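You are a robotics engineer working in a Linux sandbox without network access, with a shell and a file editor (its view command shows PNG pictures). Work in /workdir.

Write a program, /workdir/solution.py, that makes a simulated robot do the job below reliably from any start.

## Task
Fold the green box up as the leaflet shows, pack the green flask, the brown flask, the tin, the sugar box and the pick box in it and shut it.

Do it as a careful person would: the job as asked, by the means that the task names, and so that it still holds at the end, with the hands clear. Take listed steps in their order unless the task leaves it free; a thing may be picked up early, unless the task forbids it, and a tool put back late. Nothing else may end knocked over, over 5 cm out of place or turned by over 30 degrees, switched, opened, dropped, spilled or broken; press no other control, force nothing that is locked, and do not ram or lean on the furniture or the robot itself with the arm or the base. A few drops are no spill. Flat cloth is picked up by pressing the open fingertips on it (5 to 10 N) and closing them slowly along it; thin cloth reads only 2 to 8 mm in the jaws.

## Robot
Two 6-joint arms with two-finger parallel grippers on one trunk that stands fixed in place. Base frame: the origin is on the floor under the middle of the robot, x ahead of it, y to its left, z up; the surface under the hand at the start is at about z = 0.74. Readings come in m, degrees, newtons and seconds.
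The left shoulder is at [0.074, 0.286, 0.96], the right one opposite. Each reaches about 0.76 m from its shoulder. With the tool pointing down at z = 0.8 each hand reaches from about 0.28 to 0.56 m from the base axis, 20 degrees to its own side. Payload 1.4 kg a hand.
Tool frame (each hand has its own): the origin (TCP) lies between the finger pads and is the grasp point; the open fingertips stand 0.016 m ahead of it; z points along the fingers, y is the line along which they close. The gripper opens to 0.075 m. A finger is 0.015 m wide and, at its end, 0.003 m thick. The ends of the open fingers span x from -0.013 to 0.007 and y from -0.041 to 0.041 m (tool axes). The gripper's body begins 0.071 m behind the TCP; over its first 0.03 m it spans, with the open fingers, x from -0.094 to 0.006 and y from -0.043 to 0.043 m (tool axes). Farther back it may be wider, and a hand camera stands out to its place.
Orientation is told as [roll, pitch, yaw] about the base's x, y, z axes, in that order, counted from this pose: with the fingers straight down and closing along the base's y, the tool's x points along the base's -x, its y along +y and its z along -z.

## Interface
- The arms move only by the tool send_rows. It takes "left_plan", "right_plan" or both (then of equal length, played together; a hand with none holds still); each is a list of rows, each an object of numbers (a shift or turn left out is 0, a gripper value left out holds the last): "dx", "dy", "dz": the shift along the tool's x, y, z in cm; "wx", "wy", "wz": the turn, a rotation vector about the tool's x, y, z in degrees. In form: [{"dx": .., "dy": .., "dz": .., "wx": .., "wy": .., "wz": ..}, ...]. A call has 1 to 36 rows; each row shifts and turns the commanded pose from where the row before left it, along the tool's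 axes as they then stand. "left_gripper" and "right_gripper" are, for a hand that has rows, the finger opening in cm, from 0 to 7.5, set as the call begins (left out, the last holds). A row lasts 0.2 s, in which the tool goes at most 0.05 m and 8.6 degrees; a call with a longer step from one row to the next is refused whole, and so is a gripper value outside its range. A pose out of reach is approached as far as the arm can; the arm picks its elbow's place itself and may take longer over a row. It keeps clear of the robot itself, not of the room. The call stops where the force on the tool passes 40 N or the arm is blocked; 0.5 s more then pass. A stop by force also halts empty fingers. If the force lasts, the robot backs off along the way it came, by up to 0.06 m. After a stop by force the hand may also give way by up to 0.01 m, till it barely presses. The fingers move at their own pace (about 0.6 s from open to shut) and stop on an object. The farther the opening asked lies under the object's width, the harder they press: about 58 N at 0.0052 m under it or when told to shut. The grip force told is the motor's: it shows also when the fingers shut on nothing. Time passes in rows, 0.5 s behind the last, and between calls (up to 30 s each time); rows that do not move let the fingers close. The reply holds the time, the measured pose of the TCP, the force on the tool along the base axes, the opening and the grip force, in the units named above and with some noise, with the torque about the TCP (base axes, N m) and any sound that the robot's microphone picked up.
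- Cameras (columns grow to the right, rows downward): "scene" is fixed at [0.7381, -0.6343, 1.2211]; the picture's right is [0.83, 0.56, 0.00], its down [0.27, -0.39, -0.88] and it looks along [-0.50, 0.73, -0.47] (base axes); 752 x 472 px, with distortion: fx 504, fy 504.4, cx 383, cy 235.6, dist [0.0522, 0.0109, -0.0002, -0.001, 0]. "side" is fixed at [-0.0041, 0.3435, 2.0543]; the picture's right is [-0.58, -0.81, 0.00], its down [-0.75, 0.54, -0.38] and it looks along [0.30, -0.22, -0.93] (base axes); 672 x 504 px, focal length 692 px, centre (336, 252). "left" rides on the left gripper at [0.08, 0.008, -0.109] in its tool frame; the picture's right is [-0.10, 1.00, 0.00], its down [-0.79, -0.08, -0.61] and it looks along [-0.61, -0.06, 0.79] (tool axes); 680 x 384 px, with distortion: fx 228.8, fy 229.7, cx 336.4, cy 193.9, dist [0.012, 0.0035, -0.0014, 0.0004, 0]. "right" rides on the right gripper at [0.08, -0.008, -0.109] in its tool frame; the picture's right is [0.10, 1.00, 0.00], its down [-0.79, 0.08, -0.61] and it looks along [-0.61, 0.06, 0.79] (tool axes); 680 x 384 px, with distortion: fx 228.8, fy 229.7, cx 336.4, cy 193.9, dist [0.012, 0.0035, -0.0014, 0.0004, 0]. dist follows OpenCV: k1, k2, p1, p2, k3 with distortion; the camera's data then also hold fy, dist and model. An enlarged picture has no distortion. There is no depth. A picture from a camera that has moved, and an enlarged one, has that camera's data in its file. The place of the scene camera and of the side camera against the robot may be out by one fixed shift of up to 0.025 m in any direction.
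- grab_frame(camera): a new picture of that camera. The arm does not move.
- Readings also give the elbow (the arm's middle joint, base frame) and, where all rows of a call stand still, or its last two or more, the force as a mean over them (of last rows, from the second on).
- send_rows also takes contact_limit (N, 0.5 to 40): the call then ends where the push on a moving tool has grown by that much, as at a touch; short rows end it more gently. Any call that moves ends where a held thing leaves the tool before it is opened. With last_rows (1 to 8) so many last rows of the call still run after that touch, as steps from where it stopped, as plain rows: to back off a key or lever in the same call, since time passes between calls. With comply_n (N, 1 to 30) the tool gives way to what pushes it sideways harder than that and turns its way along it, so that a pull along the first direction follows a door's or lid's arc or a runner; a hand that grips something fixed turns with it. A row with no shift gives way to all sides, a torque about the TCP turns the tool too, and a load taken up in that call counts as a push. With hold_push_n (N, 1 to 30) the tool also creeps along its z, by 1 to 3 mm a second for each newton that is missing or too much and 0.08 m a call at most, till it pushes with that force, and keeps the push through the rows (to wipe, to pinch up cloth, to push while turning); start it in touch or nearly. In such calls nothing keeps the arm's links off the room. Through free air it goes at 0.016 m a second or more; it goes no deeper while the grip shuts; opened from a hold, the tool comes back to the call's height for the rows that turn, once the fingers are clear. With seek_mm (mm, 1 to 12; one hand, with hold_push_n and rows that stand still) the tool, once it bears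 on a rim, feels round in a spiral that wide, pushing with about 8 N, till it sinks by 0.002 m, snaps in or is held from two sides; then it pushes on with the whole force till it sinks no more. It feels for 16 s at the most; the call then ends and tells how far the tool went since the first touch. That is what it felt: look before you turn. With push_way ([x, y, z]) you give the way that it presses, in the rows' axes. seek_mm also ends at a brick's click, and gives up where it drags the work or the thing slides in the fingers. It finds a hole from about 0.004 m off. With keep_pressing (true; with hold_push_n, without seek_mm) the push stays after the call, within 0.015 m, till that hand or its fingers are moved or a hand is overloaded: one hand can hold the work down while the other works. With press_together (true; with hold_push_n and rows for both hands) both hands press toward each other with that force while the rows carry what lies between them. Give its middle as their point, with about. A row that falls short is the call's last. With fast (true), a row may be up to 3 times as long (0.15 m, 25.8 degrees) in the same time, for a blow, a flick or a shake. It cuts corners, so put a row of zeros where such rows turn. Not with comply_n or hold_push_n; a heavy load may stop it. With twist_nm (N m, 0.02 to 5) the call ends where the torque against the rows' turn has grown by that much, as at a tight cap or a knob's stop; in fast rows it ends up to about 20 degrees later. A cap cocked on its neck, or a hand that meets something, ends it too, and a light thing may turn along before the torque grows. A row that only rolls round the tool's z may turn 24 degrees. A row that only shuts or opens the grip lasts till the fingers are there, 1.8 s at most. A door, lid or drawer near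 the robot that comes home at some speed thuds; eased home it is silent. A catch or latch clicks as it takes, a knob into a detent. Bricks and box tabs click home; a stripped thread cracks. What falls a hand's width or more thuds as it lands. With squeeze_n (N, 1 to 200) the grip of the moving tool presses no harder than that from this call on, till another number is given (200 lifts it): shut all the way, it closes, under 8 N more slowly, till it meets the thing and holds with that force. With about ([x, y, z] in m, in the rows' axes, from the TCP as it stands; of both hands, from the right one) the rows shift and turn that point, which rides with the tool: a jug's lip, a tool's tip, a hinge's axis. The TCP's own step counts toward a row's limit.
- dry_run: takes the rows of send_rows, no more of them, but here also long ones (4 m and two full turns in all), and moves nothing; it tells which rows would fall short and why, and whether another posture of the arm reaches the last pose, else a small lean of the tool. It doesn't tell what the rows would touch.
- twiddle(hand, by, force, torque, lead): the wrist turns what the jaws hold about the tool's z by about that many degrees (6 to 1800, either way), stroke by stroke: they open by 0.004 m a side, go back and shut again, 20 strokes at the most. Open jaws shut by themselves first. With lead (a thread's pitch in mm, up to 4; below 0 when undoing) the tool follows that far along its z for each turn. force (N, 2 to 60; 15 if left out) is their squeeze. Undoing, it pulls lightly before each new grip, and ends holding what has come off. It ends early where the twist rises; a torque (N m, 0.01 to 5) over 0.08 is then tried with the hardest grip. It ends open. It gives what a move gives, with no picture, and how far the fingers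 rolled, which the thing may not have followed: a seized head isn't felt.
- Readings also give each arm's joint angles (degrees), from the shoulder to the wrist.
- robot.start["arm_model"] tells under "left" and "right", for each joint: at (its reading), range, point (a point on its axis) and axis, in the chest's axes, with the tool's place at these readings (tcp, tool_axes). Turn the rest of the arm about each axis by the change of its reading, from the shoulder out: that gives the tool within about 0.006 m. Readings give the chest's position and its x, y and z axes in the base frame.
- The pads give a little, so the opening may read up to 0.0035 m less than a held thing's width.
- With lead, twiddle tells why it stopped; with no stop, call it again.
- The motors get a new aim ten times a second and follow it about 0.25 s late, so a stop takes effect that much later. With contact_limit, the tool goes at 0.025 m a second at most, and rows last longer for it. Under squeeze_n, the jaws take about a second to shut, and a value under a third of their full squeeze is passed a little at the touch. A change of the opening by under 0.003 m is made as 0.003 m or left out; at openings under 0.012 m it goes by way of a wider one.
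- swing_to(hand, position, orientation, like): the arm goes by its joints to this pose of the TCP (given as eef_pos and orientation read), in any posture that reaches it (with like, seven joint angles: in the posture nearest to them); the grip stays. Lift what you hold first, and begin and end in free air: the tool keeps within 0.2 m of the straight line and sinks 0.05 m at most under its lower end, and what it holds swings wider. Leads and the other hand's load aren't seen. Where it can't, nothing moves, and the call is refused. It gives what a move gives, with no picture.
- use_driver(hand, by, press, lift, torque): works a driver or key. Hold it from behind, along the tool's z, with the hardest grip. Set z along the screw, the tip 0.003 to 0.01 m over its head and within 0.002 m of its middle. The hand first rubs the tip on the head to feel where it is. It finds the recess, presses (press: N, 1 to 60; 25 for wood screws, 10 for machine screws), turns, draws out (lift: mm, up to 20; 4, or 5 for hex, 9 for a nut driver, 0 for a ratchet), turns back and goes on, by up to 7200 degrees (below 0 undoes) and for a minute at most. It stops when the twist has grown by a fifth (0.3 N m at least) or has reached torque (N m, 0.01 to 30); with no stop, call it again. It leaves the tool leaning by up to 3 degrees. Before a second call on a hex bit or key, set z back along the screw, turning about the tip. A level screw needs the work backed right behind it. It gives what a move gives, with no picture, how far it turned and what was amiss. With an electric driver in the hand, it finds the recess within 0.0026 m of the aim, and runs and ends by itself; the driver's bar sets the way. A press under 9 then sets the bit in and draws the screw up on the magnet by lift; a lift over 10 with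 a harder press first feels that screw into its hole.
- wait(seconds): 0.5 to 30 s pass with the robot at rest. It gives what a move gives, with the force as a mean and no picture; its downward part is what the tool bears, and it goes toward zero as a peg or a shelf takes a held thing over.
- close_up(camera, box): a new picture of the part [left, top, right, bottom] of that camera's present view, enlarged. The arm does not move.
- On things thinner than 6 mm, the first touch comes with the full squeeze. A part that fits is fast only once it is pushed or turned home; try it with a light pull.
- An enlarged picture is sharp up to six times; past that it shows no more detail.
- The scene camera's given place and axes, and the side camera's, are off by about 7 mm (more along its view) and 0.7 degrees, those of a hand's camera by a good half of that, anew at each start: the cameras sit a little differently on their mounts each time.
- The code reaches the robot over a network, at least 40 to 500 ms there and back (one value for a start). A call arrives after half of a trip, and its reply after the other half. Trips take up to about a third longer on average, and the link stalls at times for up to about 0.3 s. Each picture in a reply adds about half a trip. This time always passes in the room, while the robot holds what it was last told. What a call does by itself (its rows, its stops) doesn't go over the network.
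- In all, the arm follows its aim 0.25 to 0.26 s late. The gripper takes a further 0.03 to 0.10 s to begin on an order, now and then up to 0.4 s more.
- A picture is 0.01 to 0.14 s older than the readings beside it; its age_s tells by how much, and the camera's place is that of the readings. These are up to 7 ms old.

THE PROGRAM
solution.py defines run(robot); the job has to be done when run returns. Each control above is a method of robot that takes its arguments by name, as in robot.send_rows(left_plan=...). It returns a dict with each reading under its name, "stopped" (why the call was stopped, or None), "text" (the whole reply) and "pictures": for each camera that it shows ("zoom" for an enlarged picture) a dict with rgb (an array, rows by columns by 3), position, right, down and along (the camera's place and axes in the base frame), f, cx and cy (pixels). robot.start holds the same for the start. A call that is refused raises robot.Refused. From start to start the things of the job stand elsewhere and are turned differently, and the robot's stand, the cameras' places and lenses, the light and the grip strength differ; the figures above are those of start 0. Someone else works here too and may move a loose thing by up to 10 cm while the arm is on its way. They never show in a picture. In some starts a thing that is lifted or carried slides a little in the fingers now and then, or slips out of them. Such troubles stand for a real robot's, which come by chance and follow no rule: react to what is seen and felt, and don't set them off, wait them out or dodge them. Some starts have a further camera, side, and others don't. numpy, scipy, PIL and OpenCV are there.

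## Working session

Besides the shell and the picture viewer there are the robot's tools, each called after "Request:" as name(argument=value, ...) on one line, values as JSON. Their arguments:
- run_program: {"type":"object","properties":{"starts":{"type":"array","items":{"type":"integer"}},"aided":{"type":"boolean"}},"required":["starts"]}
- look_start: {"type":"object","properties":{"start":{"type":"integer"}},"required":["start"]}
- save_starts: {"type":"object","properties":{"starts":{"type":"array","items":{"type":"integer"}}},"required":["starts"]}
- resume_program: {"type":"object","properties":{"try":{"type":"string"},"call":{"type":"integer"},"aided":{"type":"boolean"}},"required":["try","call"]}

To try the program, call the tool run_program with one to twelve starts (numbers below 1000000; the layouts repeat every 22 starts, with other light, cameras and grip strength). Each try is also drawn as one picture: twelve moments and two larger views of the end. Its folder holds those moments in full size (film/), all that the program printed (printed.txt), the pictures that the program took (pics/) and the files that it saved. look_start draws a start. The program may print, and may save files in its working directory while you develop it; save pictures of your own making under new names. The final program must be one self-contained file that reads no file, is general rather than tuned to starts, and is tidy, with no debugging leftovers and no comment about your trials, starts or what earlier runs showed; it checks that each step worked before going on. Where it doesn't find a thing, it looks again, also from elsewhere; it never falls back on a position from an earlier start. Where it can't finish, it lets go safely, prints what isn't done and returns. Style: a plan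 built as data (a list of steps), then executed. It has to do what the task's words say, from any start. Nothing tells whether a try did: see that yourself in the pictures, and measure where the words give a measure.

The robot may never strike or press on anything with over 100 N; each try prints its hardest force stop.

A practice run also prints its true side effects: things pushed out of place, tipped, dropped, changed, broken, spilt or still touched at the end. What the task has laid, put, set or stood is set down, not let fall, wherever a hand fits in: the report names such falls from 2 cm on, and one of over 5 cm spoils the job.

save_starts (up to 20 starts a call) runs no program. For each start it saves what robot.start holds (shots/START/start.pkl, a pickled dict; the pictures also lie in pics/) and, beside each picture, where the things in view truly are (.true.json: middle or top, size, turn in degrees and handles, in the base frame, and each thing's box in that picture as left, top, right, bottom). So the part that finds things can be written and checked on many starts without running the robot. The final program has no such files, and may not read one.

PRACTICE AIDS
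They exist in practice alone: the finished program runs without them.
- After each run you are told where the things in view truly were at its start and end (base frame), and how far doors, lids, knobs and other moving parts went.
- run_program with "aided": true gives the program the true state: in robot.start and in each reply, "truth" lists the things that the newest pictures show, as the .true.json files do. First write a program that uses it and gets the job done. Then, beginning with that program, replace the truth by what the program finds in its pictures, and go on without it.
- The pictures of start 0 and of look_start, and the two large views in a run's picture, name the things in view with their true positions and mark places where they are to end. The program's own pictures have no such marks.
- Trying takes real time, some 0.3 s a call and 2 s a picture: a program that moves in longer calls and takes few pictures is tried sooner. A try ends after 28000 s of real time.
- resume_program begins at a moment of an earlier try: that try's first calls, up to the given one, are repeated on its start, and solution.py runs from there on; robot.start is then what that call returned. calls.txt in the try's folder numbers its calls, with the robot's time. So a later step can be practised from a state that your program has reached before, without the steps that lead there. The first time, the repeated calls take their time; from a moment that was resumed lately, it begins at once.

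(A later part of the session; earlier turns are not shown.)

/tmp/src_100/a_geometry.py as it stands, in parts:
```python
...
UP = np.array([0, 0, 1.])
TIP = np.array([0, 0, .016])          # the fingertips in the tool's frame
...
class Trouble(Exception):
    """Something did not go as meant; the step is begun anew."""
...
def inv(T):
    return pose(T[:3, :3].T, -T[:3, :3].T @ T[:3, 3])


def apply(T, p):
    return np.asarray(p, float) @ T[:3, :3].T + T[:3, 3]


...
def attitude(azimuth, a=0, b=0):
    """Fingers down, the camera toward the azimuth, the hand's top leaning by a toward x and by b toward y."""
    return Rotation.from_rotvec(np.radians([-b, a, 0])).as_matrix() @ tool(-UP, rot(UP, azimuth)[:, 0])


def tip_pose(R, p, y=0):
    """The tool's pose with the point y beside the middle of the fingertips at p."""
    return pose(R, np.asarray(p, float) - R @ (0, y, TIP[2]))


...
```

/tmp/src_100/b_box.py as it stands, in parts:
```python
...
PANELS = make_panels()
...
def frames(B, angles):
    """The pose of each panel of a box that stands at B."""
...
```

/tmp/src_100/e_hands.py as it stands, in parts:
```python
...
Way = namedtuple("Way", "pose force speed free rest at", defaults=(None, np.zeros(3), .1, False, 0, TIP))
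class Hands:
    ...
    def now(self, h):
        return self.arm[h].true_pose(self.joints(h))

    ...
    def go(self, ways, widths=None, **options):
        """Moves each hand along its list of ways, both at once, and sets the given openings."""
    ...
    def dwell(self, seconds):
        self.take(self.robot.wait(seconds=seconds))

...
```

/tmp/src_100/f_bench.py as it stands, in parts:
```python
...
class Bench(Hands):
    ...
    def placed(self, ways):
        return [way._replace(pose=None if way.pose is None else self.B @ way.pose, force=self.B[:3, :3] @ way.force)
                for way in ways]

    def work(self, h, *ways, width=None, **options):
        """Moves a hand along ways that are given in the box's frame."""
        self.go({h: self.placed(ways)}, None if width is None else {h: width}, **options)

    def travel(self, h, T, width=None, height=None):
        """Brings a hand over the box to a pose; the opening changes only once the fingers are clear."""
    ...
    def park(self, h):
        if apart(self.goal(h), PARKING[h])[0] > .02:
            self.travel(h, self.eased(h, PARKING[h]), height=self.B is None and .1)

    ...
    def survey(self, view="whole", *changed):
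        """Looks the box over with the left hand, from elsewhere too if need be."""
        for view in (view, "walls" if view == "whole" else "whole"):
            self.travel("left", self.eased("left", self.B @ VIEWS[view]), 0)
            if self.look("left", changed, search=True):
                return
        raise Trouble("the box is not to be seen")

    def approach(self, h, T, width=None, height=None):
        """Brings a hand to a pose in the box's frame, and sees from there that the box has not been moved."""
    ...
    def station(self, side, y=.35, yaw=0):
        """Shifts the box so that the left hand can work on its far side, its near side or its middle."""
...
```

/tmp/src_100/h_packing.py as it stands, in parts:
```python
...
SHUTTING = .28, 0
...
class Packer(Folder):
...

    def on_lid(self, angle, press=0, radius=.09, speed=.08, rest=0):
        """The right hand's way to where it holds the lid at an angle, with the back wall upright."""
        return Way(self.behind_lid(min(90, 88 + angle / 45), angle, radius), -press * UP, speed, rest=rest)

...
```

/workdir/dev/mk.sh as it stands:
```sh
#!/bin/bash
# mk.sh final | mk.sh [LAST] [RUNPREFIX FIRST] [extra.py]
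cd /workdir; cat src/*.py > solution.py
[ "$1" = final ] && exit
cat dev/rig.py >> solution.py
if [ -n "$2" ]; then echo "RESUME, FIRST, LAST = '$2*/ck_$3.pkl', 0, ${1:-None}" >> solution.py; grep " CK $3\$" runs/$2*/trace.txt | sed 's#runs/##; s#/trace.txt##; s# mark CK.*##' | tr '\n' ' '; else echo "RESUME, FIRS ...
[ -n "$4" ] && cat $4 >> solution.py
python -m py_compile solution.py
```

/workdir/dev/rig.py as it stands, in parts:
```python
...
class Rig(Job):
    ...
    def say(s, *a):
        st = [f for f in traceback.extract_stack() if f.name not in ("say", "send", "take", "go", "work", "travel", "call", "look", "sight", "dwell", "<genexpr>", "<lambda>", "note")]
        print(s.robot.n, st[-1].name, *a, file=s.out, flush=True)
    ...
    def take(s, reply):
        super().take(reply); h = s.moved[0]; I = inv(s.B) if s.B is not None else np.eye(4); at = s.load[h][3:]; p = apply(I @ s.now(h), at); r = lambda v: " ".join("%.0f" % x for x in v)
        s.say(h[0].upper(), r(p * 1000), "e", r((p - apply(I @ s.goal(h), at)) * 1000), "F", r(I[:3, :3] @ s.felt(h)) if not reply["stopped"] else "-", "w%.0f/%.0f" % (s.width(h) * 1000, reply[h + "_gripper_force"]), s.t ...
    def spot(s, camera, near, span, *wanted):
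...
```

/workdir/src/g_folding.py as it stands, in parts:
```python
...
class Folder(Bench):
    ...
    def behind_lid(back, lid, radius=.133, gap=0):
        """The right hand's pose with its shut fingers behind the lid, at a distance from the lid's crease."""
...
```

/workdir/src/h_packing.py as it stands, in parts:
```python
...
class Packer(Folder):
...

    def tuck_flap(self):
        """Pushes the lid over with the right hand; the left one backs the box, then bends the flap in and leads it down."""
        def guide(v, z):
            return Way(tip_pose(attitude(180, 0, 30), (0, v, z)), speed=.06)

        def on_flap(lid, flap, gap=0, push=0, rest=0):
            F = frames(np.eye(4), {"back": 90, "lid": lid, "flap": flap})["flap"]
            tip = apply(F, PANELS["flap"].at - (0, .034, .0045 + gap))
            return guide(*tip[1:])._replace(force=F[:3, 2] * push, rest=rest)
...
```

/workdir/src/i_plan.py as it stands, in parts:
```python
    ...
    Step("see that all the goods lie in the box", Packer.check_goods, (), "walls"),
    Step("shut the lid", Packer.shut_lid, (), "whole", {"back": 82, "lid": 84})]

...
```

```bash
cd /workdir; for d in runs/100_start*; do echo "== $d"; awk '/STEP 24/,0' $d/trace.txt | grep -E "tuck_flap|shut_lid" | head -14 | tail -n +3 | cut -c1-110 | sed 's/tuck_flap //; s/shut_lid /S/; s/ w0\/[0-9]*//' | head -10; done
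```

```text
== runs/100_start22
546 R -24 -9 129 e 6 6 16 F -1 -1 -1 box 1 2 -1 lid=44 back=91  
547 L 2 112 111 e 2 0 1 F -0 0 1 box 1 2 -1 lid=64  
548 L 1 64 90 e 1 -3 -0 F -0 -2 1 box 1 2 -1 lid=71 back=86 flap=105  
549 L 1 59 89 e 1 -4 0 F -0 -3 0 box 1 2 -1 flap=114  
550 L 2 65 54 e 2 -5 1 F -1 -2 1 box 1 1 -1 lid=84  
551 R -27 0 66 e 3 -6 -6 F -1 0 -4 box 2 1 -1 lid=87  
552 L 3 110 120 e 3 -0 -0 F -0 1 1 box 2 0 -1 lid=94 back=89 NBE=90 flap=86  
553 SR -27 3 54 e 3 -5 -3 F -0 0 -4 box 2 0 -1 lid=92 NBE=92 flap=88  
554 SR -27 4 54 e 3 -4 -3 F -1 -0 -4 box 2 0 -1   
555 SR -28 7 122 e 2 -2 4 F -1 -1 1 box 2 0 -1   
== runs/100_start23
634 R -24 -11 126 e 6 5 14 F -0 -0 -1 box -1 5 -1 lid=44 back=91  
635 L 1 112 111 e 1 -0 1 F 0 0 0 box -2 5 -1 lid=64  
636 L 2 67 90 e 2 0 0 F -0 -3 -1 box -2 3 -1 flap=93 lid=73 NBE=93 back=86  
637 L 2 59 92 e 2 -5 3 F -0 -3 -1 box -2 -5 -2 flap=84 lid=77 NBE=90  
638 L 2 67 74 e 2 -4 21 F -1 -6 -8 box -2 -7 -2 flap=76  
639 R -23 -3 67 e 7 -9 -5 F -1 2 -5 box -2 -8 -2 flap=49 lid=87  
640 L -0 110 123 e -0 -0 3 F 0 -0 -0 box -2 -8 -2 flap=47 lid=85 back=90  
641 SR -22 5 64 e 8 -3 6 F -1 1 -5 box -2 -8 -2 flap=40  
642 SR -22 6 63 e 8 -3 6 F -1 0 -4 box -2 -8 -2 flap=37  
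643 SR -27 6 120 e 3 -3 3 F -1 -1 1 box -2 -8 -3 flap=57 lid=65 back=84  
== runs/100_start24
551 R -24 -6 137 e 6 9 24 F 0 1 -2 box 1 -2 -0 back=91 lid=42  
552 L 2 111 114 e 2 -1 4 F -1 0 -1 box 1 -2 -0 lid=60  
553 L 1 61 96 e 1 -4 2 F -0 -1 1 box 0 -5 -0 back=86 lid=70 flap=96  
554 L 1 58 96 e 1 -4 3 F -0 -2 1 box 0 -5 -0 NBE=91 flap=100  
555 L 1 62 57 e 1 -8 4 F -1 -1 2 box -0 -14 -1 lid=88 flap=91  
556 R -30 -5 61 e -0 -12 -11 F 0 2 -5 box -0 -14 -1 lid=90 flap=89  
557 L -0 110 123 e -0 -0 3 F -1 -0 -1 box -0 -14 -1 back=88 lid=94 flap=86  
558 SR -30 1 53 e 0 -7 -4 F 0 2 -5 box -0 -14 -1 back=90 lid=92 flap=88  
559 SR -29 2 53 e 1 -7 -4 F 0 1 -5 box -0 -14 -1   
560 SR -25 9 128 e 5 0 11 F -0 0 -0 box -0 -14 -1 back=88  
== runs/100_start26
581 R -23 -6 134 e 7 9 21 F -0 1 -2 box 2 2 -1 lid=44 back=91  
582 L 3 112 111 e 3 -0 1 F -0 0 0 box 2 2 -1 lid=64  
583 L 2 65 91 e 2 -1 -1 F -0 -3 -0 box 2 1 -1 lid=72 flap=96 back=86 NBE=94  
584 L 2 59 91 e 2 -4 0 F -0 -3 0 box 0 -6 -2 lid=75 NBE=91  
585 L -4 58 58 e -4 -13 5 F 0 -1 -0 box 0 -11 -3 lid=94 flap=86 back=89  
586 R -32 -5 55 e -2 -11 -17 F -0 0 -3 box 0 -11 -3   
587 L 3 110 123 e 3 -0 3 F -0 0 -0 box 0 -11 -3   
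588 SR -29 4 54 e 1 -5 -3 F -0 0 -4 box 0 -11 -3 flap=88  
589 SR -29 4 55 e 1 -4 -3 F -0 -0 -4 box 0 -11 -3 lid=92  
590 SR -25 11 125 e 5 2 7 F -1 -0 0 box 0 -11 -3   
== runs/100_start28
652 R -24 -10 129 e 6 6 16 F -1 -0 -1 box 0 2 -0 back=91 lid=41  
653 L 1 111 108 e 1 -1 -2 F -1 0 1 box 0 2 -0 lid=60  
654 L -3 60 87 e -3 -7 -4 F 0 -1 3 box 0 2 -0 back=86 lid=68 flap=108  
655 L -3 56 86 e -3 -7 -4 F -0 -2 3 box 0 2 -0 NBE=97 flap=113  
656 L -3 59 49 e -3 -11 -4 F -0 -0 5 box 0 -4 -1 lid=83 flap=108  
657 R -27 -2 63 e 3 -8 -9 F -0 1 -4 box 0 -4 -1 lid=87 flap=110  
658 L 1 109 118 e 1 -1 -2 F -1 0 1 box 0 -0 -1 NBE=90 back=88 lid=94 flap=85  
659 SR -29 1 51 e 1 -7 -7 F -0 1 -4 box 0 -0 -1 back=90 flap=87  
660 SR -29 1 51 e 1 -7 -7 F -0 0 -4 box 0 1 -1   
661 SR -27 8 120 e 3 -1 3 F -1 -1 2 box 0 1 -1 back=88  
== runs/100_start30
597 R -28 -8 127 e 2 7 14 F -1 -2 -1 box 1 2 -0 lid=42  
598 L 1 114 111 e 1 2 1 F -0 -0 -0 box 1 2 -0 lid=63 back=91  
599 L 2 65 89 e 2 -2 1 F -0 -2 1 box 1 2 -0 lid=69 back=87 flap=106  
600 L 2 60 88 e 2 -4 1 F -0 -3 0 box 1 2 -0 flap=114  
601 L 2 65 54 e 2 -5 1 F -0 -3 1 box 1 2 -1 NBE=90 lid=83  
602 R -32 1 64 e -2 -6 -8 F 0 0 -5 box 1 2 -1 lid=86  
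603 L 1 111 123 e 1 1 3 F 0 -0 0 box 1 1 -1 lid=94 flap=86  
604 SR -34 2 52 e -4 -6 -6 F 0 1 -5 box 1 1 -1 lid=92 back=90 flap=88  
605 SR -34 3 52 e -4 -5 -6 F 0 -0 -4 box 1 1 -1   
606 SR -29 11 119 e 1 2 2 F -0 -0 -0 box 1 1 -1 back=88  
== runs/100_start33
618 R -22 -10 129 e 8 5 16 F -0 1 -2 box -0 2 -0 lid=40 back=91  
619 L 4 112 110 e 4 -0 0 F -0 1 1 box -0 2 -0 NW=88 lid=57  
620 L -2 60 93 e -2 -6 -1 F 0 -1 1 box -0 2 -0 lid=59 flap=113  
621 L -2 54 92 e -2 -8 -1 F 0 -1 2 box -0 2 -0 flap=121  
622 L -1 62 54 e -1 -8 1 F -0 -2 2 box -0 2 -0 lid=79 back=86 flap=115  
623 R -27 -1 65 e 3 -7 -6 F -0 1 -5 box -0 -1 -1 lid=85 flap=113  
624 L 3 110 120 e 3 0 -0 F -0 -0 -0 box -0 -1 -1 NBE=90 lid=94 back=88 flap=86  
625 SR -30 1 51 e 0 -8 -6 F -0 1 -4 box -0 -1 -1   
626 SR -30 1 51 e 0 -7 -6 F -0 0 -4 box -0 -1 -1   
627 SR -25 7 130 e 5 -1 12 F -0 0 -0 box -0 -1 -1   
== runs/100_start35
608 R -26 -8 129 e 4 7 16 F -0 -1 -1 box -2 -2 -1 lid=45 back=91  
609 L 2 110 107 e 2 -2 -3 F -1 0 -0 box -2 -2 -1 lid=64  
610 L -1 61 87 e -1 -6 -3 F -0 -1 1 box -2 -2 -1 lid=70 back=87 flap=107  
611 L -1 55 86 e -1 -8 -3 F -0 -2 2 box -2 -2 -1 flap=118  
612 L -1 60 51 e -1 -10 -2 F -0 -1 2 box -2 -3 -1 lid=84  
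613 R -30 -0 67 e 0 -7 -5 F -0 0 -4 box -2 -3 -1 lid=86  
614 L 2 107 117 e 2 -3 -3 F -1 0 -0 box -2 -3 -1 NBE=90 flap=108  
615 SR -27 7 63 e 3 -2 6 F -0 1 -4 box -2 -3 -1 back=90 flap=111  
616 SR -27 7 64 e 3 -1 6 F -0 0 -4 box -2 -3 -1   
617 SR -28 7 121 e 2 -2 3 F -1 -0 1 box -2 -3 -1 lid=64 back=84 flap=82  
== runs/100_start37
642 R -22 -9 132 e 8 6 19 F -0 1 -3 box -1 3 -1 back=91 lid=42  
643 L 2 114 110 e 2 2 -0 F -0 -0 0 box -1 3 -1 lid=60  
644 L 1 63 93 e 1 -3 -0 F -0 -2 0 box -1 3 -1 back=86 lid=67 flap=109  
645 L 1 57 91 e 1 -6 -1 F -0 -2 1 box -1 3 -1 lid=69 flap=118  
646 L 2 64 53 e 2 -6 -0 F -0 -3 0 box -2 -0 -1 lid=84 flap=115  
647 R -25 -1 66 e 5 -8 -6 F 0 2 -6 box -2 -0 -1 lid=86  
648 L 2 110 121 e 2 0 1 F -0 0 -0 box -2 -0 -1 NBE=90 back=89 lid=93 flap=87  
649 SR -26 1 54 e 4 -7 -3 F -0 1 -5 box -2 -0 -1   
650 SR -26 2 54 e 4 -6 -4 F -0 1 -5 box -2 -0 -1   
651 SR -22 6 124 e 8 -2 7 F -0 2 -1 box -2 -0 -1   
== runs/100_start40
620 R -25 -8 128 e 5 7 15 F -0 -0 -2 box -1 3 -0 lid=44 back=91  
621 L 2 111 109 e 2 -1 -1 F -1 -1 -2 box -1 3 -0 lid=64  
622 L 2 64 89 e 2 -3 -0 F -0 -3 -2 box -1 3 -0 lid=70 flap=104 back=87  
623 L 2 58 87 e 2 -6 -1 F -0 -3 -1 box -1 3 -0 NBE=93 flap=115  
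624 L 1 62 52 e 1 -8 -1 F -0 -3 1 box 0 1 -1 lid=85  
625 R -28 1 64 e 2 -6 -8 F -0 0 -5 box 0 1 -1 lid=88  
626 L 2 111 120 e 2 1 -0 F -1 -1 -3 box 0 1 -1 NBE=90 flap=112  
627 SR -27 7 62 e 3 -1 4 F 0 1 -5 box 1 4 -1 lid=86 flap=114 back=90  
628 SR -27 8 62 e 3 -1 5 F 0 1 -5 box 1 4 -1   
629 SR -28 7 116 e 2 -1 -2 F -0 0 -0 box 1 4 -1 lid=82 flap=93 back=87  
== runs/100_start41
615 R -25 -5 130 e 5 10 17 F -1 -2 -1 box -0 1 -0 back=91 lid=44  
616 L -0 112 110 e -0 -0 0 F -1 -1 -2 box -0 1 -0 lid=64  
617 L 4 63 91 e 4 -4 2 F -0 -2 -0 box -0 -2 -1 NBE=92 back=86 lid=74 flap=95  
618 L 4 56 90 e 4 -7 2 F -1 -3 0 box -1 -9 -2 NBE=90 lid=77  
619 L 3 64 60 e 3 -6 6 F -1 -4 -1 box -2 -11 -2 back=90 lid=73 flap=97  
620 R -32 -4 54 e -2 -10 -18 F 1 2 -5 box -2 -11 -2 lid=93 flap=87  
621 L 2 109 122 e 2 -1 2 F -0 -0 -2 box -2 -11 -2   
622 SR -31 3 53 e -1 -5 -5 F 1 2 -5 box -2 -11 -2   
623 SR -31 4 53 e -1 -4 -5 F 0 1 -5 box -2 -11 -2   
624 SR -26 11 123 e 4 2 5 F -0 -0 -1 box -2 -11 -2   
== runs/100_start43
593 R -22 -6 133 e 8 9 20 F -0 0 -2 box -2 6 -2 lid=42 back=91  
594 L -0 114 115 e -0 2 5 F -0 -1 -1 box -2 6 -2 lid=60  
595 L -2 64 94 e -2 -2 1 F 0 -2 0 box -2 6 -2 lid=64 back=89 flap=109  
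596 L -2 59 93 e -2 -3 2 F 0 -3 0 box -2 6 -2 flap=116  
597 L -2 65 55 e -2 -5 2 F -0 -3 2 box -2 5 -2 lid=81 back=86  
598 R -26 3 70 e 4 -4 -2 F -0 1 -5 box -2 5 -2 lid=84  
599 L -1 112 123 e -1 2 3 F -0 -1 -1 box -2 5 -2 NBE=90 lid=93 back=90 flap=87  
600 SR -28 4 55 e 2 -4 -3 F 0 1 -5 box -2 5 -2   
601 SR -28 5 55 e 2 -4 -3 F 0 1 -5 box -2 5 -2   
602 SR -24 11 127 e 6 3 9 F -1 -0 -0 box -2 5 -2 back=88  
```

```bash
cd /workdir; export OMP_NUM_THREADS=1
python - <<'E'
import re
p='src/h_packing.py'; s=open(p).read()
a=s.index("    def on_lid(self"); 
new='''    def on_lid(self, angle, press=0, radius=.09, speed=.08, rest=0, push=0):
        """The right hand's way to where it holds the lid at an angle, with the back wall upright."""
        return Way(self.behind_lid(min(90, 88 + angle / 45), angle, radius), np.array([0, push, -press]), speed, rest=rest)

    def lid_held(self):
        """The lid's angle, as the right hand's fingertips on it tell it."""
        _, v, z = apply(inv(self.B) @ self.now("right"), TIP) - PANELS["back"].at - .053 * UP
        return np.degrees(np.arctan2(v, z)) + 2

    def together(self, left, right):
        self.go({"left": self.placed(left), "right": self.placed(right)})

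    def tuck_flap(self):
        """Pushes the lid over with the right hand; the left one backs the box, then bends the flap in and leads it down."""
        def guide(v, z, push=0, rest=0):
            return Way(tip_pose(attitude(180, 0, 30), (0, v, z)), np.array([0, -push, 0]), .06, rest=rest)

        def beside_edge(lid, flap):
            F = frames(np.eye(4), {"back": 90, "lid": lid, "flap": flap})["flap"]
            return apply(F, PANELS["flap"].at - (0, .044, 0))[1:] + (.0025, -.008)

        back, lid = self.angles["back"], self.angles["lid"]
        radius, press = (.133, 2.5) if lid < 25 else (.05, 1)
        self.approach("left", guide(.103, .065).pose, 0)
        self.work("left", guide(.098, .03), guide(.087, .025))
        self.travel("right", self.B @ self.behind_lid(back, lid, radius, .025), 0)
        self.angles.update(back=50, lid=45)
        self.work("right", *(Way(self.behind_lid(a, lid, radius), speed=.08) for a in np.linspace(back, 88, 4)),
                  *(self.on_lid(a, 0, r) for a, r in np.linspace((lid, radius), (max(lid, 52), .09), 5)[1:]))
        self.together([guide(.11, .035), guide(.114, .1)], [self.on_lid(61, press, speed=.05)])
        lid = np.clip(self.lid_held(), 54, 67)
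        self.work("left", guide(*beside_edge(lid, 50) + (.012, 0)),
                  *(guide(*beside_edge(lid, a), push) for a, push in np.linspace((55, 0), (97, 2), 5)))
        v, z = .064, beside_edge(lid, 106)[1]
        for push in (3, 4.5, 6, 8):
            self.together([guide(v, z, push, 2)], [self.on_lid(61, press, push=push / 2)])
            if apply(inv(self.B) @ self.now("left"), TIP)[1] < v + .002:
                break
        self.together([guide(v, height, push) for height in np.linspace(z, .055, 5)[1:]],
                      [self.on_lid(a, 4, push=push / 2) for a in np.linspace(63, 76, 7)[1:]])
        for press in (5, 7, 9, 12):
            if self.lid_held() > 78:
                break
            self.work("right", self.on_lid(78, press, speed=.03, rest=2, push=push / 2))
        self.together([guide(.088, .066), guide(.11, .12)], [self.on_lid(80, 4)])

    def shut_lid(self):
        """Tucks the flap in and presses the lid down: lightly at first, since a flap that has stayed outside would bend."""
        self.station("middle", *SHUTTING)
        tucked = self.angles["lid"] > 70
        if tucked:
            self.park("left")
            self.travel("right", self.B @ self.behind_lid(self.angles["back"], self.angles["lid"], .09, .02), 0)
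            self.work("right", Way(self.behind_lid(self.angles["back"], 88, .09), -8 * UP, .04))
        else:
            self.tuck_flap()
        down = self.on_lid(90, 14 if tucked else 5, speed=.03, rest=3)
        self.work("right", down)
        if self.lid_held() < 89:      # a flap that stands on the goods springs off them when it is eased
            self.work("right", self.on_lid(79, 1, speed=.03, rest=4), down)
        self.dwell(6)
        self.work("right", Way(), Way(self.behind_lid(90, 90, .09, .06)))
        self.angles.update(back=89, lid=91, flap=88)
        self.park("right")
        self.dwell(5)
        self.survey("whole", "back", "lid")
        if self.angles["back"] + self.angles["lid"] < 176:
            raise Trouble("the lid is not down")
'''
open(p,'w').write(s[:a]+new)
r=open('dev/rig.py').read()
r=r.replace('''s.say(h[0].upper(), r(p * 1000)''','''s.say(*(["held %.0f" % s.lid_held()] if len(s.packed) == 5 and "right" in s.moved else []), h[0].upper(), r(p * 1000)''')
open('dev/rig.py','w').write(r)
E
dev/mk.sh final; python dev/mock.py 5 2>&1 | tail -3; dev/mk.sh "" 100 24
```

```text
    class M(ns['Rig']):
            ~~^^^^^^^
KeyError: 'Rig'
100_start22:540 100_start23:627 100_start24:545 100_start26:575 100_start28:644 100_start30:591 100_start33:611 100_start35:600 100_start37:635 100_start40:612 100_start41:607 100_start43:586 
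```

```bash
cd /workdir; export OMP_NUM_THREADS=1; dev/mk.sh; python dev/mock.py 5 2>&1 | tail -3; dev/mk.sh "" 100 24
```

```text
5 calls 426 | rows | 4203 | (np.float64(0.247), 'left', ['lift_edge', 'pinch']) | (1, 'right', 'J4', 'station', 'park') | cpu 24
100_start22:540 100_start23:627 100_start24:545 100_start26:575 100_start28:644 100_start30:591 100_start33:611 100_start35:600 100_start37:635 100_start40:612 100_start41:607 100_start43:586 
```

Request:
resume_program(try="100_start23", call=627, aided=true)

```text
start 23: the program ran to its end; ended at 1577 s after 28 calls; force stops 0; side effects: none; picture: runs/101_start23/film.png
truly, at the start (base frame, m): green box middle [0.437, 0.349, 0.741], turned 171.0 degrees; green flask middle [0.524, -0.191, 0.758], turned 76.0 degrees; green box inside top [0.437, 0.347, 0.743], turned 171.0 degrees; brown flask middle [0.598, -0.209, 0.758], turned 76.0 degrees; tin middle [0.381, -0.201, 0.757], turned 76.0 degrees; sugar box middle [0.403, -0.113, 0.758], turned 76.0 degrees; pick box middle [0.457, -0.173, 0.757], turned 76.0 degrees; green box right lid wing middle [0.282, 0.157, 0.741], turned to 0.0 degrees (shut 90.0, open 0.0); green box lid flap middle [0.388, 0.043, 0.741], turned to 0.0 degrees (shut 90.0, open 0.0); green box lid middle [0.403, 0.141, 0.741], turned to 0.0 degrees (shut 90.0, open 0.0); green box right back ear middle [0.289, 0.264, 0.741], turned to 0.0 degrees (shut 90.0, open 0.0); green box back wall middle [0.42, 0.242, 0.741], turned to -0.0 degrees (shut 90.0, open 0.0); green box left lid wing middle [0.524, 0.118, 0.741], turned to 0.0 degrees (shut 90.0, open 0.0); green box left back ear middle [0.551, 0.222, 0.741], turned to 0.0 degrees (shut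 90.0, open 0.0); green box right side middle [0.306, 0.371, 0.741], turned to 0.0 degrees (shut 90.0, open 0.0); kit goods board middle [0.494, -0.182, 0.744], turned 76.0 degrees
truly, at the end (base frame, m): green box middle [0.409, 0.275, 0.741], turned 178.0 degrees; green flask middle [0.475, 0.276, 0.753], turned -92.0 degrees; green box inside top [0.409, 0.273, 0.743], turned 178.0 degrees; brown flask middle [0.429, 0.277, 0.753], turned -97.0 degrees; tin middle [0.378, 0.244, 0.752], turned -13.0 degrees; sugar box middle [0.381, 0.309, 0.753], turned -90.0 degrees; pick box middle [0.336, 0.28, 0.752], turned -92.0 degrees; green box right front ear middle [0.334, 0.356, 0.768], turned to 89.6 degrees (shut 90.0, open 0.0); green box wall top middle [0.411, 0.354, 0.794], turned to 93.4 degrees (shut 90.0, open 0.0); green box front wall middle [0.412, 0.357, 0.768], turned to 89.5 degrees (shut 90.0, open 0.0); green box inner wall middle [0.411, 0.35, 0.768], turned to 85.8 degrees (shut 90.0, open 0.0); green box lid flap middle [0.411, 0.345, 0.767], turned to 85.6 degrees (shut 90.0, open 0.0); green box right side middle [0.302, 0.278, 0.768], turned to 89.6 degrees (shut 90.0, open 0.0); green box right lid wing middle [0.306, 0.274, 0.771], turned to 88.2 degrees (shut 90.0, open 0.0); green box lid middle [0.409, 0.268, 0.792], turned to 94.2 degrees (shut 90.0, open 0.0); green box left front ear middle [0.489, 0.351, 0.768], turned to 89.6 degrees (shut 90.0, open 0.0)
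truly, parts that move: green box right lid wing turns from 90 (shut) to 0 (open) degrees: 0 at the start, 0 to 148.6 on the way, 88.2 at the end; green box lid flap turns from 90 (shut) to 0 (open) degrees: 0 at the start, 0 to 121.5 on the way, 85.6 at the end; green box lid turns from 90 (shut) to 0 (open) degrees: 0 at the start, -0.8 to 94.2 on the way, 94.2 at the end; green box right back ear turns from 90 (shut) to 0 (open) degrees: 0 at the start, -15.9 to 159.6 on the way, 89.5 at the end; green box back wall turns from 90 (shut) to 0 (open) degrees: -0 at the start, -0.2 to 90.6 on the way, 87.7 at the end; green box left lid wing turns from 90 (shut) to 0 (open) degrees: 0 at the start, 0 to 162.7 on the way, 96.9 at the end; green box left back ear turns from 90 (shut) to 0 (open) degrees: 0 at the start, -21 to 162.4 on the way, 95 at the end; green box right side turns from 90 (shut) to 0 (open) degrees: 0 at the start, 0 to 143.1 on the way, 89.6 at the end
from 100_start23/ck_24.pkl 0.0032
back=88 lid=94 calls 655 sim 1577 real 80
```

Request:
resume_program(try="100_start35", call=600, aided=true)

```text
start 35: the program ran to its end; ended at 1495 s after 30 calls; force stops 0; side effects: none; picture: runs/102_start35/film.png
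truly, at the start (base frame, m): green box middle [0.485, 0.259, 0.741], turned 178.0 degrees; green flask middle [0.484, -0.258, 0.758], turned -75.0 degrees; green box inside top [0.485, 0.257, 0.743], turned 178.0 degrees; brown flask middle [0.411, -0.278, 0.758], turned -75.0 degrees; tin middle [0.604, -0.181, 0.757], turned -75.0 degrees; sugar box middle [0.628, -0.268, 0.758], turned -75.0 degrees; pick box middle [0.551, -0.241, 0.757], turned -75.0 degrees; green box right lid wing middle [0.356, 0.048, 0.741], turned to 0.0 degrees (shut 90.0, open 0.0); green box right back ear middle [0.349, 0.156, 0.741], turned to 0.0 degrees (shut 90.0, open 0.0); green box right side middle [0.352, 0.263, 0.741], turned to 0.0 degrees (shut 90.0, open 0.0); green box lid middle [0.478, 0.048, 0.741], turned to 0.0 degrees (shut 90.0, open 0.0); green box back wall middle [0.482, 0.15, 0.741], turned to -0.0 degrees (shut 90.0, open 0.0); green box lid flap middle [0.475, -0.051, 0.741], turned to 0.0 degrees (shut 90.0, open 0.0); green box right front ear middle [0.356, 0.371, 0.741], turned to -0.0 degrees (shut 90.0, open 0.0); kit goods board middle [0.514, -0.251, 0.744], turned -75.0 degrees; green box left lid wing middle [0.601, 0.04, 0.741], turned to 0.0 degrees (shut 90.0, open 0.0)
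truly, at the end (base frame, m): green box middle [0.425, 0.274, 0.741], turned -180.0 degrees; green flask middle [0.492, 0.278, 0.753], turned -89.0 degrees; green box inside top [0.425, 0.272, 0.743], turned -180.0 degrees; brown flask middle [0.442, 0.276, 0.753], turned -92.0 degrees; tin middle [0.393, 0.243, 0.752], turned -165.0 degrees; sugar box middle [0.392, 0.311, 0.753], turned -90.0 degrees; pick box middle [0.349, 0.278, 0.752], turned -90.0 degrees; green box right front ear middle [0.347, 0.352, 0.768], turned to 89.6 degrees (shut 90.0, open 0.0); green box wall top middle [0.425, 0.352, 0.794], turned to 93.1 degrees (shut 90.0, open 0.0); green box front wall middle [0.425, 0.356, 0.768], turned to 89.5 degrees (shut 90.0, open 0.0); green box lid flap middle [0.425, 0.344, 0.774], turned to 88.0 degrees (shut 90.0, open 0.0); green box inner wall middle [0.425, 0.349, 0.768], turned to 86.1 degrees (shut 90.0, open 0.0); green box right lid wing middle [0.323, 0.27, 0.775], turned to 88.0 degrees (shut 90.0, open 0.0); green box right side middle [0.319, 0.273, 0.768], turned to 89.6 degrees (shut 90.0, open 0.0); green box lid middle [0.425, 0.267, 0.795], turned to 91.6 degrees (shut 90.0, open 0.0); kit goods board middle [0.514, -0.251, 0.744], turned -75.0 degrees
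truly, parts that move: green box right lid wing turns from 90 (shut) to 0 (open) degrees: 0 at the start, 0 to 146.8 on the way, 88 at the end; green box right back ear turns from 90 (shut) to 0 (open) degrees: 0 at the start, -17.9 to 160.1 on the way, 90.7 at the end; green box right side turns from 90 (shut) to 0 (open) degrees: 0 at the start, 0 to 143.9 on the way, 89.6 at the end; green box lid turns from 90 (shut) to 0 (open) degrees: 0 at the start, -0.8 to 92 on the way, 91.6 at the end; green box back wall turns from 90 (shut) to 0 (open) degrees: -0 at the start, -0.1 to 90.6 on the way, 87.7 at the end; green box lid flap turns from 90 (shut) to 0 (open) degrees: 0 at the start, -0.1 to 136.8 on the way, 88 at the end; green box right front ear turns from 90 (shut) to 0 (open) degrees: -0 at the start, -17.6 to 145.1 on the way, 89.6 at the end; green box left lid wing turns from 90 (shut) to 0 (open) degrees: 0 at the start, -0.1 to 147 on the way, 88 at the end
from 100_start35/ck_24.pkl 0.0026
back=88 lid=92 calls 630 sim 1495 real 91
```

Request:
resume_program(try="100_start41", call=607, aided=true)

```text
start 41: the program ran to its end; ended at 1623 s after 29 calls; force stops 0; side effects: none; picture: runs/103_start41/film.png
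truly, at the start (base frame, m): green box middle [0.464, 0.143, 0.741], turned 178.0 degrees; green flask middle [0.367, -0.294, 0.758], turned -89.0 degrees; green box inside top [0.464, 0.141, 0.743], turned 178.0 degrees; brown flask middle [0.291, -0.296, 0.758], turned -89.0 degrees; tin middle [0.502, -0.246, 0.757], turned -89.0 degrees; sugar box middle [0.505, -0.336, 0.758], turned -89.0 degrees; pick box middle [0.436, -0.293, 0.757], turned -89.0 degrees; green box right back ear middle [0.328, 0.039, 0.741], turned to 0.0 degrees (shut 90.0, open 0.0); green box right lid wing middle [0.336, -0.068, 0.741], turned to 0.0 degrees (shut 90.0, open 0.0); green box right side middle [0.331, 0.147, 0.741], turned to 0.0 degrees (shut 90.0, open 0.0); green box back wall middle [0.461, 0.035, 0.741], turned to -0.0 degrees (shut 90.0, open 0.0); kit goods board middle [0.398, -0.294, 0.744], turned -89.0 degrees; green box lid middle [0.458, -0.068, 0.741], turned to 0.0 degrees (shut 90.0, open 0.0); green box lid flap middle [0.456, -0.167, 0.741], turned to 0.0 degrees (shut 90.0, open 0.0); green box right front ear middle [0.334, 0.254, 0.741], turned to -0.0 degrees (shut 90.0, open 0.0); green box front wall middle [0.467, 0.251, 0.741], turned to -0.0 degrees (shut 90.0, open 0.0)
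truly, at the end (base frame, m): green box middle [0.402, 0.272, 0.741], turned -180.0 degrees; green flask middle [0.474, 0.278, 0.753], turned -88.0 degrees; green box inside top [0.402, 0.271, 0.743], turned -180.0 degrees; brown flask middle [0.423, 0.277, 0.753], turned 88.0 degrees; tin middle [0.363, 0.302, 0.752], turned -176.0 degrees; sugar box middle [0.363, 0.235, 0.753], turned -91.0 degrees; pick box middle [0.316, 0.265, 0.752], turned -89.0 degrees; kit goods board middle [0.398, -0.294, 0.744], turned -89.0 degrees; green box wall top middle [0.401, 0.351, 0.794], turned to 94.8 degrees (shut 90.0, open 0.0); green box right front ear middle [0.324, 0.35, 0.768], turned to 89.6 degrees (shut 90.0, open 0.0); green box front wall middle [0.401, 0.354, 0.768], turned to 89.5 degrees (shut 90.0, open 0.0); green box inner wall middle [0.401, 0.347, 0.768], turned to 84.4 degrees (shut 90.0, open 0.0); green box lid flap middle [0.401, 0.343, 0.771], turned to 86.9 degrees (shut 90.0, open 0.0); green box right lid wing middle [0.299, 0.268, 0.773], turned to 88.1 degrees (shut 90.0, open 0.0); green box right side middle [0.295, 0.272, 0.768], turned to 89.9 degrees (shut 90.0, open 0.0); green box lid middle [0.402, 0.265, 0.794], turned to 92.9 degrees (shut 90.0, open 0.0)
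truly, parts that move: green box right back ear turns from 90 (shut) to 0 (open) degrees: 0 at the start, -23.4 to 160.2 on the way, 89.5 at the end; green box right lid wing turns from 90 (shut) to 0 (open) degrees: 0 at the start, 0 to 145.8 on the way, 88.1 at the end; green box right side turns from 90 (shut) to 0 (open) degrees: 0 at the start, 0 to 145.7 on the way, 89.9 at the end; green box back wall turns from 90 (shut) to 0 (open) degrees: -0 at the start, -0.4 to 90.6 on the way, 87.6 at the end; green box lid turns from 90 (shut) to 0 (open) degrees: 0 at the start, -0.7 to 94.1 on the way, 92.9 at the end; green box lid flap turns from 90 (shut) to 0 (open) degrees: 0 at the start, -0.1 to 121.4 on the way, 86.9 at the end; green box right front ear turns from 90 (shut) to 0 (open) degrees: -0 at the start, -23.2 to 146.7 on the way, 89.6 at the end; green box front wall turns from 90 (shut) to 0 (open) degrees: -0 at the start, -0.1 to 90.9 on the way, 89.5 at the end
from 100_start41/ck_24.pkl 0.0041
back=88 lid=93 calls 636 sim 1622 real 79
```

```bash
cd /workdir; for d in runs/10[123]_start*; do echo "== $d"; grep -E "tuck_flap|shut_lid|together" $d/trace.txt | tail -n +3 | cut -c1-120 | sed 's/tuck_flap //; s/shut_lid /S/; s/together /T/; s/ w0\/[0-9]*//' | head -13; done
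```

```text
== runs/101_start23
634 held 46 R -24 -10 126 e 6 5 13 F -0 0 -1 box -1 5 -1 lid=44 back=91  
635 Theld 61 L 1 114 101 e 1 -0 1 F 0 0 0 box -1 5 -1 lid=60  
636 L 1 72 78 e 1 1 -1 F -0 -2 -1 box -1 5 -1 flap=97  
637 Theld 61 L 1 63 77 e 1 -1 -0 F 0 -3 -0 box -1 5 -1 flap=109  
638 Theld 71 L 2 62 51 e 2 -2 -4 F -0 -2 1 box -1 8 -2 flap=118 lid=70  
639 held 73 R -25 5 83 e 5 -1 7 F -0 2 -6 box -1 9 -2 flap=120  
640 held 74 R -25 4 81 e 5 -1 5 F -1 1 -6 box -1 9 -2 lid=72  
641 held 74 R -25 4 80 e 5 -2 4 F -1 1 -8 box -1 9 -2   
642 held 86 R -26 -3 62 e 4 -8 -15 F -2 -1 -8 box -1 3 -3 flap=113 lid=88 back=87  
643 Theld 90 L 3 111 122 e 3 1 2 F -0 -1 -1 box -1 3 -3 flap=86 lid=94 NBE=90  
644 Sheld 91 R -27 2 54 e 3 -6 -4 F -1 -1 -3 box -1 3 -3   
645 Sheld 91 R -26 3 54 e 4 -5 -4 F -1 -1 -3 box -1 3 -3   
646 Sheld 53 R -26 6 125 e 4 -2 7 F -1 -1 1 box -1 3 -3   
== runs/102_start35
608 held 46 R -26 -8 130 e 4 7 17 F -0 -1 -1 box -2 -2 -1 lid=45 back=91  
609 Theld 61 L 2 112 98 e 2 -2 -2 F -1 0 -1 box -2 -2 -1 lid=60  
610 L 0 64 77 e 0 -7 -2 F -0 -0 1 box -2 -2 -1 flap=103  
611 Theld 61 L 1 55 75 e 1 -9 -2 F -1 -1 2 box -2 -2 -1 flap=114  
612 Theld 72 L 2 55 50 e 2 -9 -5 F -1 -0 3 box -1 1 -2 lid=71 flap=123  
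613 held 73 R -29 5 83 e 1 0 7 F 0 2 -5 box -1 1 -2   
614 held 73 R -29 5 82 e 1 -0 6 F 0 3 -7 box -1 1 -2   
615 held 75 R -30 4 80 e 0 -1 4 F 0 2 -9 box -1 1 -2 lid=73  
616 held 85 R -32 -2 63 e -2 -7 -13 F -1 0 -10 box -2 -4 -2 lid=87 back=87 flap=117  
617 Theld 84 L 4 109 118 e 4 -1 -2 F -1 0 -1 box -2 -4 -3 NBE=90 flap=114  
618 Sheld 86 R -29 5 62 e 1 -3 5 F 0 1 -5 box -2 -4 -3 back=90 flap=118  
619 Sheld 92 R -31 3 54 e -1 -5 -4 F 0 1 -5 box -2 -4 -3 lid=92 flap=88  
620 Sheld 91 R -31 4 54 e -1 -5 -4 F 0 0 -4 box -2 -4 -3   
== runs/103_start41
615 held 47 R -25 -5 131 e 5 11 18 F -0 -1 -1 box -0 1 -0 back=91 lid=44  
616 Theld 61 L -0 113 103 e -0 -1 3 F -1 -1 -2 box -0 1 -0 lid=59  
617 L 1 68 80 e 1 -2 1 F -0 -2 -1 box -0 1 -0 flap=98  
618 Theld 61 L 1 56 77 e 1 -8 -0 F -0 -1 2 box -0 1 -0 flap=114  
619 Theld 72 L 1 56 51 e 1 -8 -4 F -0 0 4 box -0 2 -0 lid=70 flap=120  
620 held 73 R -28 9 83 e 2 4 7 F 0 2 -6 box -0 3 -1   
621 held 74 R -29 9 82 e 1 4 6 F 0 2 -8 box -0 3 -1   
622 held 75 R -30 9 80 e 0 4 4 F -0 1 -10 box -0 3 -1 lid=72  
623 held 86 R -34 2 61 e -4 -3 -15 F -3 -6 -9 box -1 -3 -2 back=87 lid=88 flap=115  
624 Theld 90 L 0 109 120 e 0 -1 0 F -1 -0 -1 box -1 -2 -2 NBE=90 lid=94 flap=86  
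625 Sheld 92 R -31 5 53 e -1 -4 -4 F 1 2 -5 box -1 -2 -2 back=89  
626 Sheld 92 R -31 5 53 e -1 -3 -4 F 1 1 -5 box -1 -2 -2   
627 Sheld 55 R -24 11 123 e 6 2 5 F 0 2 -1 box -1 -2 -2   
```

```bash
cd /workdir; export OMP_NUM_THREADS=1; python - <<'E'
p='src/h_packing.py'; s=open(p).read()
s=s.replace("for push in (3, 4.5, 6, 8):","for push in (2.2, 3.5, 5, 7):")
s=s.replace('''        for press in (5, 7, 9, 12):
            if self.lid_held() > 78:
                break
            self.work("right", self.on_lid(78, press, speed=.03, rest=2, push=push / 2))
''','''        for press in (6, 8, 10, 12, 15, 18):      # till the flap's edge slides off the finger, behind the front wall
            self.work("right", self.on_lid(78, press, speed=.03, rest=2, push=push / 2))
            if self.lid_held() > 78:
                break
''')
open(p,'w').write(s)
E
dev/mk.sh; python dev/mock.py 5 2>&1 | tail -1; dev/mk.sh "" 100 24
```

```text
5 calls 428 | rows | 4210 | (np.float64(0.247), 'left', ['lift_edge', 'pinch']) | (1, 'right', 'J4', 'station', 'park') | cpu 22
100_start22:540 100_start23:627 100_start24:545 100_start26:575 100_start28:644 100_start30:591 100_start33:611 100_start35:600 100_start37:635 100_start40:612 100_start41:607 100_start43:586 
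```

Request:
resume_program(try="100_start24", call=545, aided=true)

```text
start 24: the program ran to its end; ended at 1571 s after 25 calls; force stops 0; side effects: none; picture: runs/104_start24/film.png
truly, at the start (base frame, m): green box middle [0.402, 0.261, 0.741], turned -168.0 degrees; green flask middle [0.377, -0.189, 0.758], turned -90.0 degrees; green box inside top [0.403, 0.259, 0.743], turned -168.0 degrees; brown flask middle [0.301, -0.189, 0.758], turned -90.0 degrees; tin middle [0.513, -0.145, 0.757], turned -90.0 degrees; sugar box middle [0.513, -0.235, 0.758], turned -90.0 degrees; pick box middle [0.446, -0.19, 0.757], turned -90.0 degrees; green box right back ear middle [0.295, 0.127, 0.741], turned to 0.0 degrees (shut 90.0, open 0.0); green box right lid wing middle [0.328, 0.025, 0.741], turned to 0.0 degrees (shut 90.0, open 0.0); green box back wall middle [0.425, 0.155, 0.741], turned to -0.0 degrees (shut 90.0, open 0.0); green box lid middle [0.447, 0.054, 0.741], turned to 0.0 degrees (shut 90.0, open 0.0); green box right side middle [0.272, 0.232, 0.741], turned to 0.0 degrees (shut 90.0, open 0.0); green box lid flap middle [0.468, -0.042, 0.741], turned to 0.0 degrees (shut 90.0, open 0.0); green box left lid wing middle [0.568, 0.077, 0.741], turned to 0.0 degrees (shut 90.0, open 0.0); green box left back ear middle [0.555, 0.184, 0.741], turned to 0.0 degrees (shut 90.0, open 0.0); green box right front ear middle [0.249, 0.337, 0.741], turned to -0.0 degrees (shut 90.0, open 0.0)
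truly, at the end (base frame, m): green box middle [0.408, 0.267, 0.741], turned -179.0 degrees; green flask middle [0.474, 0.265, 0.753], turned 92.0 degrees; green box inside top [0.408, 0.265, 0.743], turned -179.0 degrees; brown flask middle [0.427, 0.265, 0.753], turned 88.0 degrees; tin middle [0.375, 0.302, 0.752], turned -179.0 degrees; sugar box middle [0.376, 0.237, 0.753], turned 91.0 degrees; pick box middle [0.331, 0.272, 0.752], turned 91.0 degrees; green box right front ear middle [0.33, 0.344, 0.768], turned to 89.6 degrees (shut 90.0, open 0.0); green box wall top middle [0.408, 0.345, 0.794], turned to 91.7 degrees (shut 90.0, open 0.0); green box front wall middle [0.408, 0.348, 0.768], turned to 89.5 degrees (shut 90.0, open 0.0); green box inner wall middle [0.408, 0.341, 0.768], turned to 87.5 degrees (shut 90.0, open 0.0); green box lid flap middle [0.408, 0.337, 0.769], turned to 86.4 degrees (shut 90.0, open 0.0); kit goods board middle [0.408, -0.19, 0.744], turned -90.0 degrees; green box right side middle [0.302, 0.266, 0.768], turned to 89.7 degrees (shut 90.0, open 0.0); green box right lid wing middle [0.308, 0.262, 0.773], turned to 95.1 degrees (shut 90.0, open 0.0); green box lid middle [0.409, 0.259, 0.793], turned to 93.4 degrees (shut 90.0, open 0.0)
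truly, parts that move: green box right back ear turns from 90 (shut) to 0 (open) degrees: 0 at the start, -21.6 to 158.3 on the way, 90 at the end; green box right lid wing turns from 90 (shut) to 0 (open) degrees: 0 at the start, 0 to 160.6 on the way, 95.1 at the end; green box back wall turns from 90 (shut) to 0 (open) degrees: -0 at the start, -0.5 to 90.6 on the way, 87.7 at the end; green box lid turns from 90 (shut) to 0 (open) degrees: 0 at the start, -0.8 to 94.6 on the way, 93.4 at the end; green box right side turns from 90 (shut) to 0 (open) degrees: 0 at the start, 0 to 145.3 on the way, 89.7 at the end; green box lid flap turns from 90 (shut) to 0 (open) degrees: 0 at the start, 0 to 120.2 on the way, 86.4 at the end; green box left lid wing turns from 90 (shut) to 0 (open) degrees: 0 at the start, 0 to 159.3 on the way, 95.1 at the end; green box left back ear turns from 90 (shut) to 0 (open) degrees: 0 at the start, -25.6 to 163.4 on the way, 95.7 at the end
from 100_start24/ck_24.pkl 0.0050
back=88 lid=93 calls 570 sim 1571 real 93
```

Request:
resume_program(try="100_start40", call=612, aided=true)

```text
start 40: the program ran to its end; ended at 1507 s after 27 calls; force stops 0; side effects: none; picture: runs/105_start40/film.png
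truly, at the start (base frame, m): green box middle [0.457, 0.21, 0.741], turned 172.0 degrees; green flask middle [0.523, -0.322, 0.758], turned 101.0 degrees; green box inside top [0.457, 0.209, 0.743], turned 172.0 degrees; brown flask middle [0.598, -0.307, 0.758], turned 101.0 degrees; tin middle [0.399, -0.392, 0.757], turned 101.0 degrees; sugar box middle [0.381, -0.304, 0.758], turned 101.0 degrees; pick box middle [0.456, -0.335, 0.757], turned 101.0 degrees; green box right lid wing middle [0.306, 0.014, 0.741], turned to 0.0 degrees (shut 90.0, open 0.0); green box right back ear middle [0.31, 0.122, 0.741], turned to 0.0 degrees (shut 90.0, open 0.0); kit goods board middle [0.493, -0.327, 0.744], turned 101.0 degrees; green box lid middle [0.428, 0.001, 0.741], turned to 0.0 degrees (shut 90.0, open 0.0); green box lid flap middle [0.415, -0.097, 0.741], turned to 0.0 degrees (shut 90.0, open 0.0); green box back wall middle [0.442, 0.103, 0.741], turned to -0.0 degrees (shut 90.0, open 0.0); green box right side middle [0.325, 0.228, 0.741], turned to 0.0 degrees (shut 90.0, open 0.0); green box left lid wing middle [0.549, -0.019, 0.741], turned to 0.0 degrees (shut 90.0, open 0.0); green box left back ear middle [0.574, 0.086, 0.741], turned to 0.0 degrees (shut 90.0, open 0.0)
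truly, at the end (base frame, m): green box middle [0.411, 0.283, 0.741], turned -179.0 degrees; green flask middle [0.478, 0.279, 0.753], turned 90.0 degrees; green box inside top [0.411, 0.282, 0.743], turned -179.0 degrees; brown flask middle [0.428, 0.286, 0.753], turned -88.0 degrees; tin middle [0.382, 0.253, 0.752], turned 12.0 degrees; sugar box middle [0.38, 0.313, 0.753], turned 94.0 degrees; pick box middle [0.336, 0.28, 0.752], turned 92.0 degrees; green box right front ear middle [0.332, 0.36, 0.768], turned to 89.6 degrees (shut 90.0, open 0.0); green box wall top middle [0.41, 0.362, 0.794], turned to 93.1 degrees (shut 90.0, open 0.0); green box front wall middle [0.41, 0.365, 0.768], turned to 89.5 degrees (shut 90.0, open 0.0); green box lid flap middle [0.41, 0.353, 0.774], turned to 87.8 degrees (shut 90.0, open 0.0); green box inner wall middle [0.41, 0.358, 0.768], turned to 86.1 degrees (shut 90.0, open 0.0); green box right lid wing middle [0.309, 0.278, 0.775], turned to 90.8 degrees (shut 90.0, open 0.0); green box right side middle [0.304, 0.281, 0.768], turned to 89.6 degrees (shut 90.0, open 0.0); kit goods board middle [0.493, -0.327, 0.744], turned 101.0 degrees; green box lid middle [0.411, 0.276, 0.795], turned to 91.8 degrees (shut 90.0, open 0.0)
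truly, parts that move: green box right lid wing turns from 90 (shut) to 0 (open) degrees: 0 at the start, 0 to 152.6 on the way, 90.8 at the end; green box right back ear turns from 90 (shut) to 0 (open) degrees: 0 at the start, -16 to 165.3 on the way, 89.9 at the end; green box lid turns from 90 (shut) to 0 (open) degrees: 0 at the start, -1.5 to 92.9 on the way, 91.8 at the end; green box lid flap turns from 90 (shut) to 0 (open) degrees: 0 at the start, -0.1 to 133.6 on the way, 87.8 at the end; green box back wall turns from 90 (shut) to 0 (open) degrees: -0 at the start, -0.2 to 90.6 on the way, 87.6 at the end; green box right side turns from 90 (shut) to 0 (open) degrees: 0 at the start, 0 to 143.4 on the way, 89.6 at the end; green box left lid wing turns from 90 (shut) to 0 (open) degrees: 0 at the start, -0.1 to 145.9 on the way, 88 at the end; green box left back ear turns from 90 (shut) to 0 (open) degrees: 0 at the start, -19 to 161.6 on the way, 94.1 at the end
from 100_start40/ck_24.pkl 0.0008
back=88 lid=92 calls 639 sim 1507 real 80
```

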